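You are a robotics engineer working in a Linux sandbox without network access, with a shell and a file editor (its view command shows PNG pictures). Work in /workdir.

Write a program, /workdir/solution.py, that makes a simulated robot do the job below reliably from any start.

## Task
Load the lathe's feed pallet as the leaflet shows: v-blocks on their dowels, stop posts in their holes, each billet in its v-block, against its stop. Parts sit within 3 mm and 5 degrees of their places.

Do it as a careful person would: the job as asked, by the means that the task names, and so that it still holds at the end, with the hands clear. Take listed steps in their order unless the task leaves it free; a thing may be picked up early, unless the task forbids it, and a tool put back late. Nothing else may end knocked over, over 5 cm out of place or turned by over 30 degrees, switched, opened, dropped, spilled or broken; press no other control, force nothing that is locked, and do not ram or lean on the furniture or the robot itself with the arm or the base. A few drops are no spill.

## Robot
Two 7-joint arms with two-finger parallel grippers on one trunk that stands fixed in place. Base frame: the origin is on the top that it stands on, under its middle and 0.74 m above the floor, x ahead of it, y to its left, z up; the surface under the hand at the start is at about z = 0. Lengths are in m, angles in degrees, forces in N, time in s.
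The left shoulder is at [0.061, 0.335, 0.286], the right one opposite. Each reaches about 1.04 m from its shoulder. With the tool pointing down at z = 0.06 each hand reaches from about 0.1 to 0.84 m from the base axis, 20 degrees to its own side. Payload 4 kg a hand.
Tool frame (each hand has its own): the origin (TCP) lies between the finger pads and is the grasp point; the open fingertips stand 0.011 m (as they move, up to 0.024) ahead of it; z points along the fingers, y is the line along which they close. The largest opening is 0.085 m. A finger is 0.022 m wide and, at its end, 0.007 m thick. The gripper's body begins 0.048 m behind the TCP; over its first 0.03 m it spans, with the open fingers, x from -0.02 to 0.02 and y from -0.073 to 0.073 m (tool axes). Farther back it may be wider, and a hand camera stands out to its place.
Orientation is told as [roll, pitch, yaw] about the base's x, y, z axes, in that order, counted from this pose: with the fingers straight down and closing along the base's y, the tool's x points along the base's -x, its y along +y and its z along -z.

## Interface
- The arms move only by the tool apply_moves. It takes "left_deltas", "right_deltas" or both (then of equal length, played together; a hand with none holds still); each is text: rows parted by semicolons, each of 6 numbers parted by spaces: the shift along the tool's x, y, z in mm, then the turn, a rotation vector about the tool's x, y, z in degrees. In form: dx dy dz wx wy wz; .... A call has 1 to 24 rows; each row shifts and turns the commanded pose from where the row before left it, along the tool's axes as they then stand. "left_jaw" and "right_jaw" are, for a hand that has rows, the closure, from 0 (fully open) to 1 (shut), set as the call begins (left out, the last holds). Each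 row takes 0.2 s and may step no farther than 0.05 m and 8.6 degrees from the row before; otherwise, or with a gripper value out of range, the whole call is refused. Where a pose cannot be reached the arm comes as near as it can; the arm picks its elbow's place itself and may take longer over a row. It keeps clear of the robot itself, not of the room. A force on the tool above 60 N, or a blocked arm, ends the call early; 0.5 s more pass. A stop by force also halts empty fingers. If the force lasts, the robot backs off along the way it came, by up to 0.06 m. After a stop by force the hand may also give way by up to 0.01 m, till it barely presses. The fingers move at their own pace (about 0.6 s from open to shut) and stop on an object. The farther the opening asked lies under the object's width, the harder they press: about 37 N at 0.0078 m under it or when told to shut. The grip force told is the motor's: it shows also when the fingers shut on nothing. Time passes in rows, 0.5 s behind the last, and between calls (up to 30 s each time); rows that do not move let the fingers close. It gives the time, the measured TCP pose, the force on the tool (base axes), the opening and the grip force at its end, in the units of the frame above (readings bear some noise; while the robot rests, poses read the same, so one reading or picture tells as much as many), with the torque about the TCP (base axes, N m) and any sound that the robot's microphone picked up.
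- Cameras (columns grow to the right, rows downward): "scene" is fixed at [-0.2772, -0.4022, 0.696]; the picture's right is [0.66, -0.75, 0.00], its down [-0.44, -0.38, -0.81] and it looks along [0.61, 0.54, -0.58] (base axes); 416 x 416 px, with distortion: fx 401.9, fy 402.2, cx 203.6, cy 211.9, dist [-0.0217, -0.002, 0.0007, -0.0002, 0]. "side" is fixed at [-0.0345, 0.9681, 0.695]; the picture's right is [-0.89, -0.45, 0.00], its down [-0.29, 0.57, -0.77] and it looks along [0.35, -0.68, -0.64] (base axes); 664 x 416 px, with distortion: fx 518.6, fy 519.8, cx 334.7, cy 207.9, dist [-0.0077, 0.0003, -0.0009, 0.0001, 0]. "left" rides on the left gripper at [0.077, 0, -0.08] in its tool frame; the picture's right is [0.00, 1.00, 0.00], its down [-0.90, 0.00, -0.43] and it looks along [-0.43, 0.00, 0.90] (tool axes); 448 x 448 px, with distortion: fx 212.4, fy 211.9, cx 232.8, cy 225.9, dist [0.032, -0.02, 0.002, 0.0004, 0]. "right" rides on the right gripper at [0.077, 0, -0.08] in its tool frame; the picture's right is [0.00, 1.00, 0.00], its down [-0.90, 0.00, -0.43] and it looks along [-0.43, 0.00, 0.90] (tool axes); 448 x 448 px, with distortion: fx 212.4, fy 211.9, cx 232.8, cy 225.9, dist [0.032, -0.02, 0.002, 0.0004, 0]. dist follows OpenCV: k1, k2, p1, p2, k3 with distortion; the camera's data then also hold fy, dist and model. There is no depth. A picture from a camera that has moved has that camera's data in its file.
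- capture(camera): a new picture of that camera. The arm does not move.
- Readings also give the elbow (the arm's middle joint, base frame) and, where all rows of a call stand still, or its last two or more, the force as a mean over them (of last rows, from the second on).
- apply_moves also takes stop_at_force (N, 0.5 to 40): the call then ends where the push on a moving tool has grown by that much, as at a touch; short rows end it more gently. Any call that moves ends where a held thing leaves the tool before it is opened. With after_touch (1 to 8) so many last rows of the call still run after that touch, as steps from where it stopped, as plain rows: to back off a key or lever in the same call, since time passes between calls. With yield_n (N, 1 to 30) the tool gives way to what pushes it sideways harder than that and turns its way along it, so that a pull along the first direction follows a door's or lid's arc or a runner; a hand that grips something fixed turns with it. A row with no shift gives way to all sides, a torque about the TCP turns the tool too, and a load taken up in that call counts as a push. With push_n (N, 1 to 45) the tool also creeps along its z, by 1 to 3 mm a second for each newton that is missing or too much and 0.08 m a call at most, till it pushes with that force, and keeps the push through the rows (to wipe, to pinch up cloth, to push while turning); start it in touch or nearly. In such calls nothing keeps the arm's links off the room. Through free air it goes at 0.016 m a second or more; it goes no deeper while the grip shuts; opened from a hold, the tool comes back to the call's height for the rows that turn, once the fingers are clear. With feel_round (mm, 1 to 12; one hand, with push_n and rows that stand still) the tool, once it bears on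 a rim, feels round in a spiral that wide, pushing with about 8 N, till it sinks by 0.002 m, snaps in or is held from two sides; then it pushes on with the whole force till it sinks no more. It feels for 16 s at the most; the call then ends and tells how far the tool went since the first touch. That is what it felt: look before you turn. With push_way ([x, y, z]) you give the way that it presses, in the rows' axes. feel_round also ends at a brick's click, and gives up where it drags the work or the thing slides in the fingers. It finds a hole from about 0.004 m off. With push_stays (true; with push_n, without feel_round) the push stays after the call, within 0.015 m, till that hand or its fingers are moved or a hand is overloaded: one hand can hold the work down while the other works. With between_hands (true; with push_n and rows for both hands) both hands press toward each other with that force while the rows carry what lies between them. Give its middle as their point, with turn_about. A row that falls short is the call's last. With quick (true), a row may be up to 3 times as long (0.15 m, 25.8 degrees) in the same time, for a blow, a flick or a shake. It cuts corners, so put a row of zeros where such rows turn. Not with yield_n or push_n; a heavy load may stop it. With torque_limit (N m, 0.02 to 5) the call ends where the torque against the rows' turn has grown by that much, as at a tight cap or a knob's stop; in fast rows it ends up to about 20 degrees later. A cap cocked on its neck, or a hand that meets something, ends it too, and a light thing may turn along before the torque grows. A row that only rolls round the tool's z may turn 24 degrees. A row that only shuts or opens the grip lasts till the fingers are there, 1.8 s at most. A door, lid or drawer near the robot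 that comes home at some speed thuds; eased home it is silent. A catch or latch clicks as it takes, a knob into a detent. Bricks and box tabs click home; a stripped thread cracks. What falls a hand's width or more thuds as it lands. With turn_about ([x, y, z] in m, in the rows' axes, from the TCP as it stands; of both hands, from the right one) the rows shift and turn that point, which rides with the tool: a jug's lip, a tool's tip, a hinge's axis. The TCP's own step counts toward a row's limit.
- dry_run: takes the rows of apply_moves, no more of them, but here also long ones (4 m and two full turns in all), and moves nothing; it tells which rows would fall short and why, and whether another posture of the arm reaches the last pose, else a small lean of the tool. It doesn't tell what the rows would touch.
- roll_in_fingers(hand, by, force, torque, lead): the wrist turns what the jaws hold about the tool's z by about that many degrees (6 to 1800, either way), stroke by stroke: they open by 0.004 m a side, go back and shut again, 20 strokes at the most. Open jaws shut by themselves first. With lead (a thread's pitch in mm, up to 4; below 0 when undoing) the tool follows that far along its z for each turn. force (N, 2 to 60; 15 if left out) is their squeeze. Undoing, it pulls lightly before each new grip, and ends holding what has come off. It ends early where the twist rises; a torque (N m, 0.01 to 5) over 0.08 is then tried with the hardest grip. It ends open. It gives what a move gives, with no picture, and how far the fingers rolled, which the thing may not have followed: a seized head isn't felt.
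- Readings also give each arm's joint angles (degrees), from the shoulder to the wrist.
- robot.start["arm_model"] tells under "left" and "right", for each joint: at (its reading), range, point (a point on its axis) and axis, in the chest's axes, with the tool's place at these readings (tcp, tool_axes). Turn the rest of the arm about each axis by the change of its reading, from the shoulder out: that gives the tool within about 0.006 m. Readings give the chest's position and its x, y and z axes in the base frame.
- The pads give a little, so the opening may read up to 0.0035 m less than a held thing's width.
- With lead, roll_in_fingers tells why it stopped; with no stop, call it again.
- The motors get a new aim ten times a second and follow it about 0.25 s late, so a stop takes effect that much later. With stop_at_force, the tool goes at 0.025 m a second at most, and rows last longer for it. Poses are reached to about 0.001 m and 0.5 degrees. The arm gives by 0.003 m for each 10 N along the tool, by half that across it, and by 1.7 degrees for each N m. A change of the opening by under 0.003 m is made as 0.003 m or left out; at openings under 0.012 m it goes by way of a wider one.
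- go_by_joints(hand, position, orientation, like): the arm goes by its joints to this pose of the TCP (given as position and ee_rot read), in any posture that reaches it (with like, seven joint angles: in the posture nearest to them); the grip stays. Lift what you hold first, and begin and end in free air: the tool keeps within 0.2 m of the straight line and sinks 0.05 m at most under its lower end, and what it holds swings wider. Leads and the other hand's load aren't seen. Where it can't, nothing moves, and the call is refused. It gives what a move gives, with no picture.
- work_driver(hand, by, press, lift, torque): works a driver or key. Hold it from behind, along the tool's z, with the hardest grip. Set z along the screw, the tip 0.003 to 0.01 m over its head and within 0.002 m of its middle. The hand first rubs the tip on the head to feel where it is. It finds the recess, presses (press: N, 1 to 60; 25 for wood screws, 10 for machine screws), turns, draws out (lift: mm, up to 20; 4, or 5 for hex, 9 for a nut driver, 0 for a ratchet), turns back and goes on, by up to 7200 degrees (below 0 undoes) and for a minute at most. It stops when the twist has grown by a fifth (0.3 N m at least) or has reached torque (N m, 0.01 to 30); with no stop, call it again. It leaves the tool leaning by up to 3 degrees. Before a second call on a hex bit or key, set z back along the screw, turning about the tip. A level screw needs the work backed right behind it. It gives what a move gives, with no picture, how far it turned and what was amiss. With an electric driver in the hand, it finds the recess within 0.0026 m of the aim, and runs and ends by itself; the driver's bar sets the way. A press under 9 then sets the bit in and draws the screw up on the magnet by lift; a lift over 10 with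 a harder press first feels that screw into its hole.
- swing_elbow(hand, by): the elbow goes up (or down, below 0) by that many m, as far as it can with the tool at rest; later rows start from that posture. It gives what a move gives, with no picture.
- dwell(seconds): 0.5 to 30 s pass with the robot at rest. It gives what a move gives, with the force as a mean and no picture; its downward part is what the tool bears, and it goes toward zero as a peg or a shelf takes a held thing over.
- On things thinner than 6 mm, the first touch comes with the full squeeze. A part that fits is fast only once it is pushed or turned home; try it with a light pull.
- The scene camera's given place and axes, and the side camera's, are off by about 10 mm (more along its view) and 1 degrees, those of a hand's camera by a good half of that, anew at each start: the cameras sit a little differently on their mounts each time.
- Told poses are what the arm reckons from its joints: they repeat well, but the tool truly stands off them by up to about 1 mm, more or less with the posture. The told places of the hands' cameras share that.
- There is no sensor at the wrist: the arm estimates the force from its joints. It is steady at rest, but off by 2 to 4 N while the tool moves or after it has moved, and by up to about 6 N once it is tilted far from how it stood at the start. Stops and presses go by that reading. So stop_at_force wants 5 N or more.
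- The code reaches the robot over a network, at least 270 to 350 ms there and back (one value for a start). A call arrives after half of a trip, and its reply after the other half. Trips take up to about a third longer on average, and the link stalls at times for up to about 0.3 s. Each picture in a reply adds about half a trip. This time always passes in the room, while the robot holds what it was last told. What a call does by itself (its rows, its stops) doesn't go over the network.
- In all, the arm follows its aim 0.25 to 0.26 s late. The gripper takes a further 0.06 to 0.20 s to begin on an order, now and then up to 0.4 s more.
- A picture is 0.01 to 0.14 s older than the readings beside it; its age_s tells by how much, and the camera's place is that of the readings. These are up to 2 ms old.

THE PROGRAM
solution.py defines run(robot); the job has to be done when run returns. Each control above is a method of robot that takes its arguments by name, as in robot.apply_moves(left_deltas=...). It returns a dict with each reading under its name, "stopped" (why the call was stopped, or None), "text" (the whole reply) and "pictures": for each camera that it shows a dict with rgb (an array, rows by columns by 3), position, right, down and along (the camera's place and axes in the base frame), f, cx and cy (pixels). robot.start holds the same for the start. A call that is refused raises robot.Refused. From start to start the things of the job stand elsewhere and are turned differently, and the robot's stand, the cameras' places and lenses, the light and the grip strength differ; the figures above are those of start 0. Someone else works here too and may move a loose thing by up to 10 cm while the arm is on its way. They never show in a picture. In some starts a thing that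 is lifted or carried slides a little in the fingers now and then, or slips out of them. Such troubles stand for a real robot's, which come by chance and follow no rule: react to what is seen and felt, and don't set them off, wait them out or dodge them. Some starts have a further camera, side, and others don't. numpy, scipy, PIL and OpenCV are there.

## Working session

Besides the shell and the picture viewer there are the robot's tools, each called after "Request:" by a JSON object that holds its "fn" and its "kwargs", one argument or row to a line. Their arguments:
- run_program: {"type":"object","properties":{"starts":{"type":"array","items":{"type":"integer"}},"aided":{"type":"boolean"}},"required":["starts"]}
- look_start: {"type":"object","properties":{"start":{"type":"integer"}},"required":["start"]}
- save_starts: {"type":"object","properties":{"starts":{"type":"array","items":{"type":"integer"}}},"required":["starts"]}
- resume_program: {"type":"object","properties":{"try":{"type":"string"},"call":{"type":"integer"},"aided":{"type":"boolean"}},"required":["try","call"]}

Start 0 reads:
time: 0.0
left_position: [0.4447, 0.1164, 0.248]
left_ee_rot: [0.0, 0.0, 0.0]
left_ft_force: [0.0, 0.0, 0.0]
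left_torque: [0.0, 0.0, 0.0]
left_finger_gap: 0.0853
left_grasp_force: 0.1
left_joint angles: [6.9, 24.3, -32.1, 91.0, 13.6, 68.6, 138.4]
left_elbow: [0.2299, 0.316, 0.6712]
right_position: [0.4207, -0.1862, 0.3239]
right_ee_rot: [0.1, 0.0, -0.2]
right_ft_force: [0.0, 0.0, 0.0]
right_torque: [0.0, 0.0, 0.0]
right_finger_gap: 0.0853
right_grasp_force: 0.0
right_joint angles: [-20.4, 19.1, -57.3, 89.6, 16.2, 80.2, 141.6]
right_elbow: [0.1807, -0.384, 0.685]
chest position: [-0.0001, -0.0001, 0.2857]
chest axes: [[1.0, 0.0, 0.0], [0.0, 1.0, 0.0], [0.0, 0.0, 1.0]]
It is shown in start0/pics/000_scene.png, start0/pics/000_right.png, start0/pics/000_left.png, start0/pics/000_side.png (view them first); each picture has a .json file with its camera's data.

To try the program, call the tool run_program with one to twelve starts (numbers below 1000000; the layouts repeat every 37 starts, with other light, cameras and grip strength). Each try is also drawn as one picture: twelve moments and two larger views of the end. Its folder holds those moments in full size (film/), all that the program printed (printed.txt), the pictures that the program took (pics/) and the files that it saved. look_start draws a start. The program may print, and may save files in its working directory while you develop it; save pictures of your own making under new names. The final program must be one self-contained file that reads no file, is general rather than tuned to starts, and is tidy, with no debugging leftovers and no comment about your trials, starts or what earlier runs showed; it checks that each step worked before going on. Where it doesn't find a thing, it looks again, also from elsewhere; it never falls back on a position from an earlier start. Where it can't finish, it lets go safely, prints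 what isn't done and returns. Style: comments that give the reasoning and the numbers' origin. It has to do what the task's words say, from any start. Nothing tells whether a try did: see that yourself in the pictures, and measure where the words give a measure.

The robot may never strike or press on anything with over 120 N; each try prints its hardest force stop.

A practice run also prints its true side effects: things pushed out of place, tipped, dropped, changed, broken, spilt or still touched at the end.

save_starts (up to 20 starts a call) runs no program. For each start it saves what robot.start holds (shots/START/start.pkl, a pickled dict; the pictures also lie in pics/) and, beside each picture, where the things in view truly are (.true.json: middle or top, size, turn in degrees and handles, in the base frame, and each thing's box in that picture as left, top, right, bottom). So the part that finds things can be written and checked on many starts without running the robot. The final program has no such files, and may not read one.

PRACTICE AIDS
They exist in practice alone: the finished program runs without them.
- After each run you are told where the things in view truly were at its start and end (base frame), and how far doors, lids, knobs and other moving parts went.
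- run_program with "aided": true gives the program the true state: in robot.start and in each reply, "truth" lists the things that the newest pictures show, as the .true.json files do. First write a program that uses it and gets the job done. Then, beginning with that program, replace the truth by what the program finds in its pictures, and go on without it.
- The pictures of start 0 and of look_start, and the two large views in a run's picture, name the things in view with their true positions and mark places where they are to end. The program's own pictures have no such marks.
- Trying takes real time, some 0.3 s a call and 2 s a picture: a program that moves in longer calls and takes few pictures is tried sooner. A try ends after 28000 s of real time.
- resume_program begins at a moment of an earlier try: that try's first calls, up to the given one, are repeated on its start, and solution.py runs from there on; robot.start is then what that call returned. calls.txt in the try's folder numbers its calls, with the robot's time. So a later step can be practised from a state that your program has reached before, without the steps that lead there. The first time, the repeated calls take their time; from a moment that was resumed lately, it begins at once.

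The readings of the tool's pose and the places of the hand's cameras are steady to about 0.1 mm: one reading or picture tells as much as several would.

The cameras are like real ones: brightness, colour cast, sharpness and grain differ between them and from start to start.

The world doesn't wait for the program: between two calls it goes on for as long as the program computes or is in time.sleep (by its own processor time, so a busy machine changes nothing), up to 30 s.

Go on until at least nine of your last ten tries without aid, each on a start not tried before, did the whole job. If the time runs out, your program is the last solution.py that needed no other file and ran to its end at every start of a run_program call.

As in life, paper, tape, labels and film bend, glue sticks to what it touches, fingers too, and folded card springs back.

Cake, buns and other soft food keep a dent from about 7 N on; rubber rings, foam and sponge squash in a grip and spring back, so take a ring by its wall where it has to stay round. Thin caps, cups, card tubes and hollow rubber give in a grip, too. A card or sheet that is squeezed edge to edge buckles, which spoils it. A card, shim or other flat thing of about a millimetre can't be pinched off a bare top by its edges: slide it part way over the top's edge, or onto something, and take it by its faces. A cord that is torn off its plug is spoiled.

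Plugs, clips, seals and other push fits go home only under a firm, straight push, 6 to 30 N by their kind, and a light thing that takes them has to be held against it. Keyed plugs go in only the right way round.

```bash
cd /workdir; ls -laR . | head -50; for f in start0/pics/*.json; do echo $f; cat $f; echo; done; nproc; free -g; python3 -c "import cv2, scipy, numpy; print(cv2.__version__, scipy.__version__, numpy.__version__)"
```

```text
.:
total 16
drwxr-xr-x  4 agent agent 4096 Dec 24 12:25 .
drwxr-xr-x 22 root  root  4096 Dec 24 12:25 ..
drwxr-xr-x  2 agent agent 4096 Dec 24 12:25 pics
drwxr-xr-x  3 agent agent 4096 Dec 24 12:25 start0

./pics:
total 8
drwxr-xr-x 2 agent agent 4096 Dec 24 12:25 .
drwxr-xr-x 4 agent agent 4096 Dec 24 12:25 ..

./start0:
total 12
drwxr-xr-x 3 agent agent 4096 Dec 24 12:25 .
drwxr-xr-x 4 agent agent 4096 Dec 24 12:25 ..
drwxr-xr-x 2 agent agent 4096 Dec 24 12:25 pics

./start0/pics:
total 1324
drwxr-xr-x 2 agent agent   4096 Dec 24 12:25 .
drwxr-xr-x 3 agent agent   4096 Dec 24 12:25 ..
-rw-r--r-- 1 agent agent    269 Jan  1  1970 000_left.json
-rw-r--r-- 1 agent agent 307582 Jan  1  1970 000_left.png
-rw-r--r-- 1 agent agent    270 Jan  1  1970 000_right.json
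-rw-r--r-- 1 agent agent 306428 Jan  1  1970 000_right.png
-rw-r--r-- 1 agent agent    278 Jan  1  1970 000_scene.json
-rw-r--r-- 1 agent agent 296101 Jan  1  1970 000_scene.png
-rw-r--r-- 1 agent agent    277 Jan  1  1970 000_side.json
-rw-r--r-- 1 agent agent 410488 Jan  1  1970 000_side.png
start0/pics/000_left.json
{"position": [0.3675, 0.1163, 0.328], "right": [-0.0003, 1.0, 0.0006], "down": [0.9024, -0.0001, 0.4309], "along": [0.4309, 0.0006, -0.9024], "f": 212.4, "cx": 232.8, "cy": 225.9, "fy": 211.9, "dist": [0.032, -0.02, 0.002, 0.0004, 0], "model": "radial", "age_s": 0.026}
start0/pics/000_right.json
{"position": [0.3439, -0.1858, 0.4039], "right": [0.0028, 1.0, 0.0017], "down": [0.9023, -0.0033, 0.4309], "along": [0.4309, 0.0002, -0.9023], "f": 212.4, "cx": 232.8, "cy": 225.9, "fy": 211.9, "dist": [0.032, -0.02, 0.002, 0.0004, 0], "model": "radial", "age_s": 0.015}
start0/pics/000_scene.json
{"position": [-0.2772, -0.4022, 0.696], "right": [0.6604, -0.7509, 0.0], "down": [-0.4352, -0.3828, -0.8149], "along": [0.6119, 0.5382, -0.5796], "f": 401.9, "cx": 203.6, "cy": 211.9, "fy": 402.2, "dist": [-0.0217, -0.002, 0.0007, -0.0002, 0], "model": "radial", "age_s": 0.105}
start0/pics/000_side.json
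{"position": [-0.0345, 0.9681, 0.695], "right": [-0.8918, -0.4525, 0.0], "down": [-0.2911, 0.5738, -0.7655], "along": [0.3464, -0.6827, -0.6434], "f": 518.6, "cx": 334.7, "cy": 207.9, "fy": 519.8, "dist": [-0.0077, 0.0003, -0.0009, 0.0001, 0], "model": "radial", "age_s": 0.11}
2
               total        used        free      shared  buff/cache   available
Mem:               3           0           3           0           0           3
Swap:              0           0           0
4.12.0 1.16.1 2.3.5
```

View /workdir/start0/pics/000_scene.png

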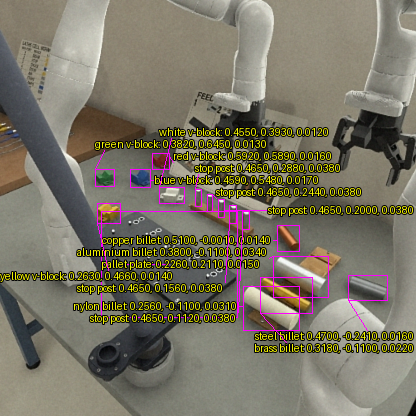

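View /workdir/start0/pics/000_right.png

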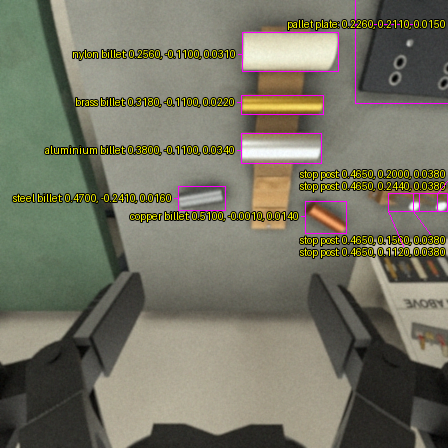

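View /workdir/start0/pics/000_left.png

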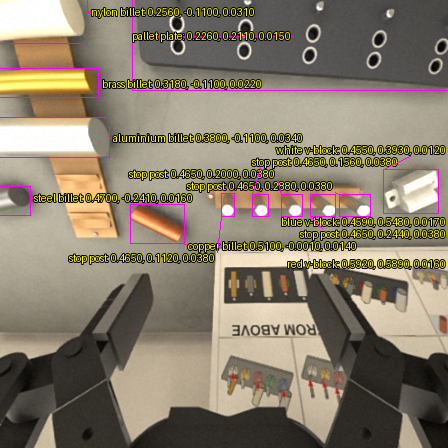

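View /workdir/start0/pics/000_side.png

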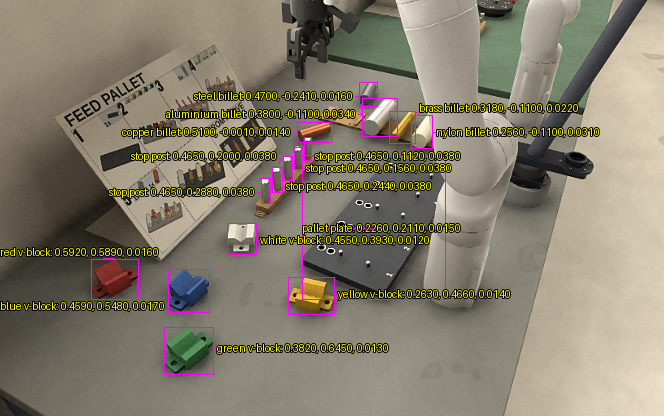

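Request:
{"fn": "save_starts", "kwargs": {
  "starts": [0,1,2,3,4,5,6,7,8,9,10,11,12,13,14,15,16,17,18,19]
}}

```text
shots/0: start.pkl, pics/000_scene.true.json, pics/000_right.true.json, pics/000_left.true.json, pics/000_side.true.json
shots/1: start.pkl, pics/000_scene.true.json, pics/000_right.true.json, pics/000_left.true.json, pics/000_side.true.json
shots/2: start.pkl, pics/000_scene.true.json, pics/000_right.true.json, pics/000_left.true.json, pics/000_side.true.json
shots/3: start.pkl, pics/000_scene.true.json, pics/000_right.true.json, pics/000_left.true.json, pics/000_side.true.json
shots/4: start.pkl, pics/000_scene.true.json, pics/000_right.true.json, pics/000_left.true.json, pics/000_side.true.json
shots/5: start.pkl, pics/000_scene.true.json, pics/000_right.true.json, pics/000_left.true.json, pics/000_side.true.json
shots/6: start.pkl, pics/000_scene.true.json, pics/000_right.true.json, pics/000_left.true.json, pics/000_side.true.json
shots/7: start.pkl, pics/000_scene.true.json, pics/000_right.true.json, pics/000_left.true.json, pics/000_side.true.json
shots/8: start.pkl, pics/000_scene.true.json, pics/000_right.true.json, pics/000_left.true.json, pics/000_side.true.json
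shots/9: start.pkl, pics/000_scene.true.json, pics/000_right.true.json, pics/000_left.true.json, pics/000_side.true.json
shots/10: start.pkl, pics/000_scene.true.json, pics/000_right.true.json, pics/000_left.true.json, pics/000_side.true.json
shots/11: start.pkl, pics/000_scene.true.json, pics/000_right.true.json, pics/000_left.true.json, pics/000_side.true.json
shots/12: start.pkl, pics/000_scene.true.json, pics/000_right.true.json, pics/000_left.true.json, pics/000_side.true.json
shots/13: start.pkl, pics/000_scene.true.json, pics/000_right.true.json, pics/000_left.true.json, pics/000_side.true.json
shots/14: start.pkl, pics/000_scene.true.json, pics/000_right.true.json, pics/000_left.true.json, pics/000_side.true.json
shots/15: start.pkl, pics/000_scene.true.json, pics/000_right.true.json, pics/000_left.true.json, pics/000_side.true.json
shots/16: start.pkl, pics/000_scene.true.json, pics/000_right.true.json, pics/000_left.true.json, pics/000_side.true.json
shots/17: start.pkl, pics/000_scene.true.json, pics/000_right.true.json, pics/000_left.true.json, pics/000_side.true.json
shots/18: start.pkl, pics/000_scene.true.json, pics/000_right.true.json, pics/000_left.true.json, pics/000_side.true.json
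shots/19: start.pkl, pics/000_scene.true.json, pics/000_right.true.json, pics/000_left.true.json, pics/000_side.true.json
```

Request:
{"fn": "look_start", "kwargs": {
  "start": 1
}}

```text
time: 0.0
left_position: [0.3716, -0.0581, 0.2694]
left_ee_rot: [0.0, 0.0, 0.0]
left_ft_force: [0.0, 0.0, 0.0]
left_torque: [0.0, 0.0, 0.0]
left_finger_gap: 0.0851
left_grasp_force: 0.1
left_joint angles: [53.9, 27.3, 4.6, 77.5, -2.2, 75.2, 130.7]
left_elbow: [0.1781, 0.1771, 0.6589]
right_position: [0.3572, -0.4773, 0.3356]
right_ee_rot: [0.0, -0.1, 0.0]
right_ft_force: [0.0, 0.0, 0.0]
right_torque: [0.0, 0.0, 0.0]
right_finger_gap: 0.0851
right_grasp_force: 0.1
right_joint angles: [-1.8, 2.7, 26.4, 98.7, -1.3, 78.8, -151.7]
right_elbow: [0.082, -0.337, 0.7059]
chest position: [0.0001, -0.0, 0.2858]
chest axes: [[1.0, 0.0, 0.0], [0.0, 1.0, 0.0], [0.0, 0.0, 1.0]]
pictures: runs/002_start1/pics/000_scene.png, runs/002_start1/pics/000_right.png, runs/002_start1/pics/000_left.png, runs/002_start1/pics/000_side.png
```

```bash
cd /workdir; cat shots/0/pics/000_scene.true.json; echo; python3 -c "
import pickle
d=pickle.load(open('shots/0/start.pkl','rb'))
for k,v in d.items():
    if k!='pictures': print(k, repr(v)[:3000])
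for k,v in d['pictures'].items(): print(k, {a:(b if a!='rgb' else b.shape) for a,b in v.items()})
"; ls shots/0/pics
```

```text
{"time_s": 0.0, "things": [{"name": "pallet plate", "centre": [0.226, 0.211, 0.015], "size": [0.392, 0.166, 0.03], "yaw": -93.0, "tilt": 0, "foot_top_z": [0.0, 0.03], "box": [101, 211, 237, 317]}, {"name": "blue v-block", "centre": [0.459, 0.548, 0.017], "size": [0.048, 0.074, 0.033], "yaw": -5.0, "tilt": 0, "foot_top_z": [0.0, 0.033], "box": [130, 169, 150, 187]}, {"name": "stop post", "centre": [0.465, 0.288, 0.038], "size": [0.016, 0.016, 0.065], "yaw": -90.0, "tilt": 0, "foot_top_z": [0.005, 0.07], "box": [195, 189, 201, 206]}, {"name": "aluminium billet", "centre": [0.38, -0.11, 0.034], "size": [0.12, 0.045, 0.045], "yaw": -90.0, "tilt": 0, "foot_top_z": [0.012, 0.057], "box": [273, 256, 328, 297]}, {"name": "green v-block", "centre": [0.382, 0.645, 0.013], "size": [0.048, 0.074, 0.026], "yaw": -13.0, "tilt": 0, "foot_top_z": [0.0, 0.026], "box": [95, 169, 114, 186]}, {"name": "stop post", "centre": [0.465, 0.244, 0.038], "size": [0.016, 0.016, 0.065], "yaw": -90.0, "tilt": 0, "foot_top_z": [0.005, 0.07], "box": [207, 194, 212, 211]}, {"name": "copper billet", "centre": [0.51, -0.001, 0.014], "size": [0.08, 0.028, 0.028], "yaw": -122.0, "tilt": 0, "foot_top_z": [0.0, 0.028], "box": [277, 225, 299, 251]}, {"name": "red v-block", "centre": [0.592, 0.589, 0.016], "size": [0.048, 0.074, 0.031], "yaw": -19.0, "tilt": 0, "foot_top_z": [0.0, 0.031], "box": [152, 153, 169, 169]}, {"name": "stop post", "centre": [0.465, 0.2, 0.038], "size": [0.016, 0.016, 0.065], "yaw": -90.0, "tilt": 0, "foot_top_z": [0.005, 0.07], "box": [218, 199, 224, 217]}, {"name": "nylon billet", "centre": [0.256, -0.11, 0.031], "size": [0.12, 0.04, 0.04], "yaw": -90.0, "tilt":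 0, "foot_top_z": [0.011, 0.051], "box": [243, 286, 299, 330]}, {"name": "yellow v-block", "centre": [0.263, 0.466, 0.014], "size": [0.048, 0.074, 0.028], "yaw": -79.0, "tilt": 0, "foot_top_z": [0.0, 0.028], "box": [97, 203, 120, 223]}, {"name": "stop post", "centre": [0.465, 0.156, 0.038], "size": [0.016, 0.016, 0.065], "yaw": -90.0, "tilt": 0, "foot_top_z": [0.005, 0.07], "box": [229, 205, 236, 223]}, {"name": "steel billet", "centre": [0.47, -0.241, 0.016], "size": [0.08, 0.032, 0.032], "yaw": 100.0, "tilt": 0, "foot_top_z": [0.0, 0.032], "box": [348, 275, 387, 300]}, {"name": "white v-block", "centre": [0.455, 0.393, 0.012], "size": [0.048, 0.074, 0.025], "yaw": 30.0, "tilt": 0, "foot_top_z": [0.0, 0.025], "box": [159, 187, 184, 203]}, {"name": "stop post", "centre": [0.465, 0.112, 0.038], "size": [0.016, 0.016, 0.065], "yaw": -90.0, "tilt": 0, "foot_top_z": [0.005, 0.07], "box": [242, 211, 249, 229]}, {"name": "brass billet", "centre": [0.318, -0.11, 0.022], "size": [0.12, 0.025, 0.025], "yaw": -90.0, "tilt": 0, "foot_top_z": [0.01, 0.035], "box": [260, 277, 312, 313]}]}
stopped None
text 'time: 0.0\nleft_position: [0.4447, 0.1164, 0.248]\nleft_ee_rot: [0.0, 0.0, 0.0]\nleft_ft_force: [0.0, 0.0, 0.0]\nleft_torque: [0.0, 0.0, 0.0]\nleft_finger_gap: 0.0853\nleft_grasp_force: 0.1\nleft_joint angles: [6.9, 24.3, -32.1, 91.0, 13.6, 68.6, 138.4]\nleft_elbow: [0.2299, 0.316, 0.6712]\nright_position: [0.4207, -0.1862, 0.3239]\nright_ee_rot: [0.1, 0.0, -0.2]\nright_ft_force: [0.0, 0.0, 0.0]\nright_torque: [0.0, 0.0, 0.0]\nright_finger_gap: 0.0853\nright_grasp_force: 0.0\nright_joint angles: [-20.4, 19.1, -57.3, 89.6, 16.2, 80.2, 141.6]\nright_elbow: [0.1807, -0.384, 0.685]\nchest position: [-0.0001, -0.0001, 0.2857]\nchest axes: [[1.0, 0.0, 0.0], [0.0, 1.0, 0.0], [0.0, 0.0, 1.0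]]'
time 0.0
left_position [0.4447, 0.1164, 0.248]
left_ee_rot [0.0, 0.0, 0.0]
left_ft_force [0.0, 0.0, 0.0]
left_torque [0.0, 0.0, 0.0]
left_finger_gap 0.0853
left_grasp_force 0.1
left_joint angles [6.9, 24.3, -32.1, 91.0, 13.6, 68.6, 138.4]
left_elbow [0.2299, 0.316, 0.6712]
right_position [0.4207, -0.1862, 0.3239]
right_ee_rot [0.1, 0.0, -0.2]
right_ft_force [0.0, 0.0, 0.0]
right_torque [0.0, 0.0, 0.0]
right_finger_gap 0.0853
right_grasp_force 0.0
right_joint angles [-20.4, 19.1, -57.3, 89.6, 16.2, 80.2, 141.6]
right_elbow [0.1807, -0.384, 0.685]
chest position [-0.0001, -0.0001, 0.2857]
chest axes [[1.0, 0.0, 0.0], [0.0, 1.0, 0.0], [0.0, 0.0, 1.0]]
arm_model {'left': {'at': [6.86, 24.32, -32.08, 90.98, 13.62, 68.63, 138.35], 'range': [[-175.0, 175.0], [-126.0, 126.0], [-175.0, 175.0], [2.0, 145.0], [-175.0, 175.0], [-117.0, 117.0], [-175.0, 175.0]], 'point': [[0.06, 0.33, -0.1283], [0.0606, 0.3353, 0.0], [0.1474, 0.3313, 0.1917], [0.2298, 0.316, 0.3848], [0.3711, 0.1821, 0.3102], [0.4447, 0.1164, 0.2716], [0.4447, 0.1164, 0.1042]], 'axis': [[0.0, 0.0, -1.0], [0.1194, 0.9928, 0.0], [0.409, -0.0492, 0.9112], [0.5817, 0.7835, -0.2188], [0.696, -0.6186, -0.3646], [0.6644, 0.7473, 0.0005], [0.0002, 0.0005, -1.0]], 'slides': [False, False, False, False, False, False, False], 'tcp': [0.4447, 0.1164, -0.0379], 'tool_axes': [[-1.0, -0.0002, -0.0002], [-0.0002, 1.0, 0.0005], [0.0002, 0.0005, -1.0]]}, 'right': {'at': [-20.4, 19.09, -57.34, 89.61, 16.17, 80.16, 141.55], 'range': [[-175.0, 175.0], [-126.0, 126.0], [-175.0, 175.0], [2.0, 145.0], [-175.0, 175.0], [-117.0, 117.0], [-175.0, 175.0]], 'point': [[0.06, -0.33, -0.1283], [0.0581, -0.335, 0.0], [0.1204, -0.365, 0.1988], [0.1813, -0.384, 0.3994], [0.339, -0.2518, 0.3657], [0.4208, -0.1869, 0.3477], [0.4207, -0.1866, 0.1803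]], 'axis': [[0.0, 0.0, 1.0], [0.3486, 0.9373, 0.0], [-0.3065, 0.114, -0.945], [-0.5576, 0.7831, 0.2754], [-0.7735, -0.6105, 0.17], [-0.6194, 0.7851, 0.0009], [-0.0002, -0.0013, 1.0]], 'slides': [False, False, False, False, False, False, False], 'tcp': [0.4208, -0.1864, 0.0382], 'tool_axes': [[-1.0, 0.003, -0.0002], [0.003, 1.0, 0.0013], [0.0002, 0.0013, -1.0]]}}
scene {'position': array([-0.2772, -0.4022,  0.696 ]), 'right': array([ 0.6604, -0.7509,  0.    ]), 'down': array([-0.4352, -0.3828, -0.8149]), 'along': array([ 0.6119,  0.5382, -0.5796]), 'f': 401.9, 'cx': 203.6, 'cy': 211.9, 'fy': 402.2, 'dist': array([-0.0217, -0.002 ,  0.0007, -0.0002,  0.    ]), 'model': 'radial', 'age_s': 0.105, 'rgb': (416, 416, 3)}
right {'position': array([ 0.3439, -0.1858,  0.4039]), 'right': array([0.0028, 1.    , 0.0017]), 'down': array([ 0.9023, -0.0033,  0.4309]), 'along': array([ 4.309e-01,  2.000e-04, -9.023e-01]), 'f': 212.4, 'cx': 232.8, 'cy': 225.9, 'fy': 211.9, 'dist': array([ 0.032 , -0.02  ,  0.002 ,  0.0004,  0.    ]), 'model': 'radial', 'age_s': 0.015, 'rgb': (448, 448, 3)}
left {'position': array([0.3675, 0.1163, 0.328 ]), 'right': array([-3.e-04,  1.e+00,  6.e-04]), 'down': array([ 9.024e-01, -1.000e-04,  4.309e-01]), 'along': array([ 4.309e-01,  6.000e-04, -9.024e-01]), 'f': 212.4, 'cx': 232.8, 'cy': 225.9, 'fy': 211.9, 'dist': array([ 0.032 , -0.02  ,  0.002 ,  0.0004,  0.    ]), 'model': 'radial', 'age_s': 0.026, 'rgb': (448, 448, 3)}
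side {'position': array([-0.0345,  0.9681,  0.695 ]), 'right': array([-0.8918, -0.4525,  0.    ]), 'down': array([-0.2911,  0.5738, -0.7655]), 'along': array([ 0.3464, -0.6827, -0.6434]), 'f': 518.6, 'cx': 334.7, 'cy': 207.9, 'fy': 519.8, 'dist': array([-0.0077,  0.0003, -0.0009,  0.0001,  0.    ]), 'model': 'radial', 'age_s': 0.11, 'rgb': (416, 664, 3)}
000_left.json
000_left.png
000_left.true.json
000_right.json
000_right.png
000_right.true.json
000_scene.json
000_scene.png
000_scene.true.json
000_side.json
000_side.png
000_side.true.json
```

Request:
{"fn": "save_starts", "kwargs": {
  "starts": [20,21,22,23,24,25,26,27,28,29,30,31,32,33,34,35,36]
}}

```text
shots/20: start.pkl, pics/000_scene.true.json, pics/000_right.true.json, pics/000_left.true.json, pics/000_side.true.json
shots/21: start.pkl, pics/000_scene.true.json, pics/000_right.true.json, pics/000_left.true.json, pics/000_side.true.json
shots/22: start.pkl, pics/000_scene.true.json, pics/000_right.true.json, pics/000_left.true.json, pics/000_side.true.json
shots/23: start.pkl, pics/000_scene.true.json, pics/000_right.true.json, pics/000_left.true.json, pics/000_side.true.json
shots/24: start.pkl, pics/000_scene.true.json, pics/000_right.true.json, pics/000_left.true.json, pics/000_side.true.json
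shots/25: start.pkl, pics/000_scene.true.json, pics/000_right.true.json, pics/000_left.true.json, pics/000_side.true.json
shots/26: start.pkl, pics/000_scene.true.json, pics/000_right.true.json, pics/000_left.true.json, pics/000_side.true.json
shots/27: start.pkl, pics/000_scene.true.json, pics/000_right.true.json, pics/000_left.true.json, pics/000_side.true.json
shots/28: start.pkl, pics/000_scene.true.json, pics/000_right.true.json, pics/000_left.true.json, pics/000_side.true.json
shots/29: start.pkl, pics/000_scene.true.json, pics/000_right.true.json, pics/000_left.true.json, pics/000_side.true.json
shots/30: start.pkl, pics/000_scene.true.json, pics/000_right.true.json, pics/000_left.true.json, pics/000_side.true.json
shots/31: start.pkl, pics/000_scene.true.json, pics/000_right.true.json, pics/000_left.true.json, pics/000_side.true.json
shots/32: start.pkl, pics/000_scene.true.json, pics/000_right.true.json, pics/000_left.true.json, pics/000_side.true.json
shots/33: start.pkl, pics/000_scene.true.json, pics/000_right.true.json, pics/000_left.true.json, pics/000_side.true.json
shots/34: start.pkl, pics/000_scene.true.json, pics/000_right.true.json, pics/000_left.true.json, pics/000_side.true.json
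shots/35: start.pkl, pics/000_scene.true.json, pics/000_right.true.json, pics/000_left.true.json, pics/000_side.true.json
shots/36: start.pkl, pics/000_scene.true.json, pics/000_right.true.json, pics/000_left.true.json, pics/000_side.true.json
```

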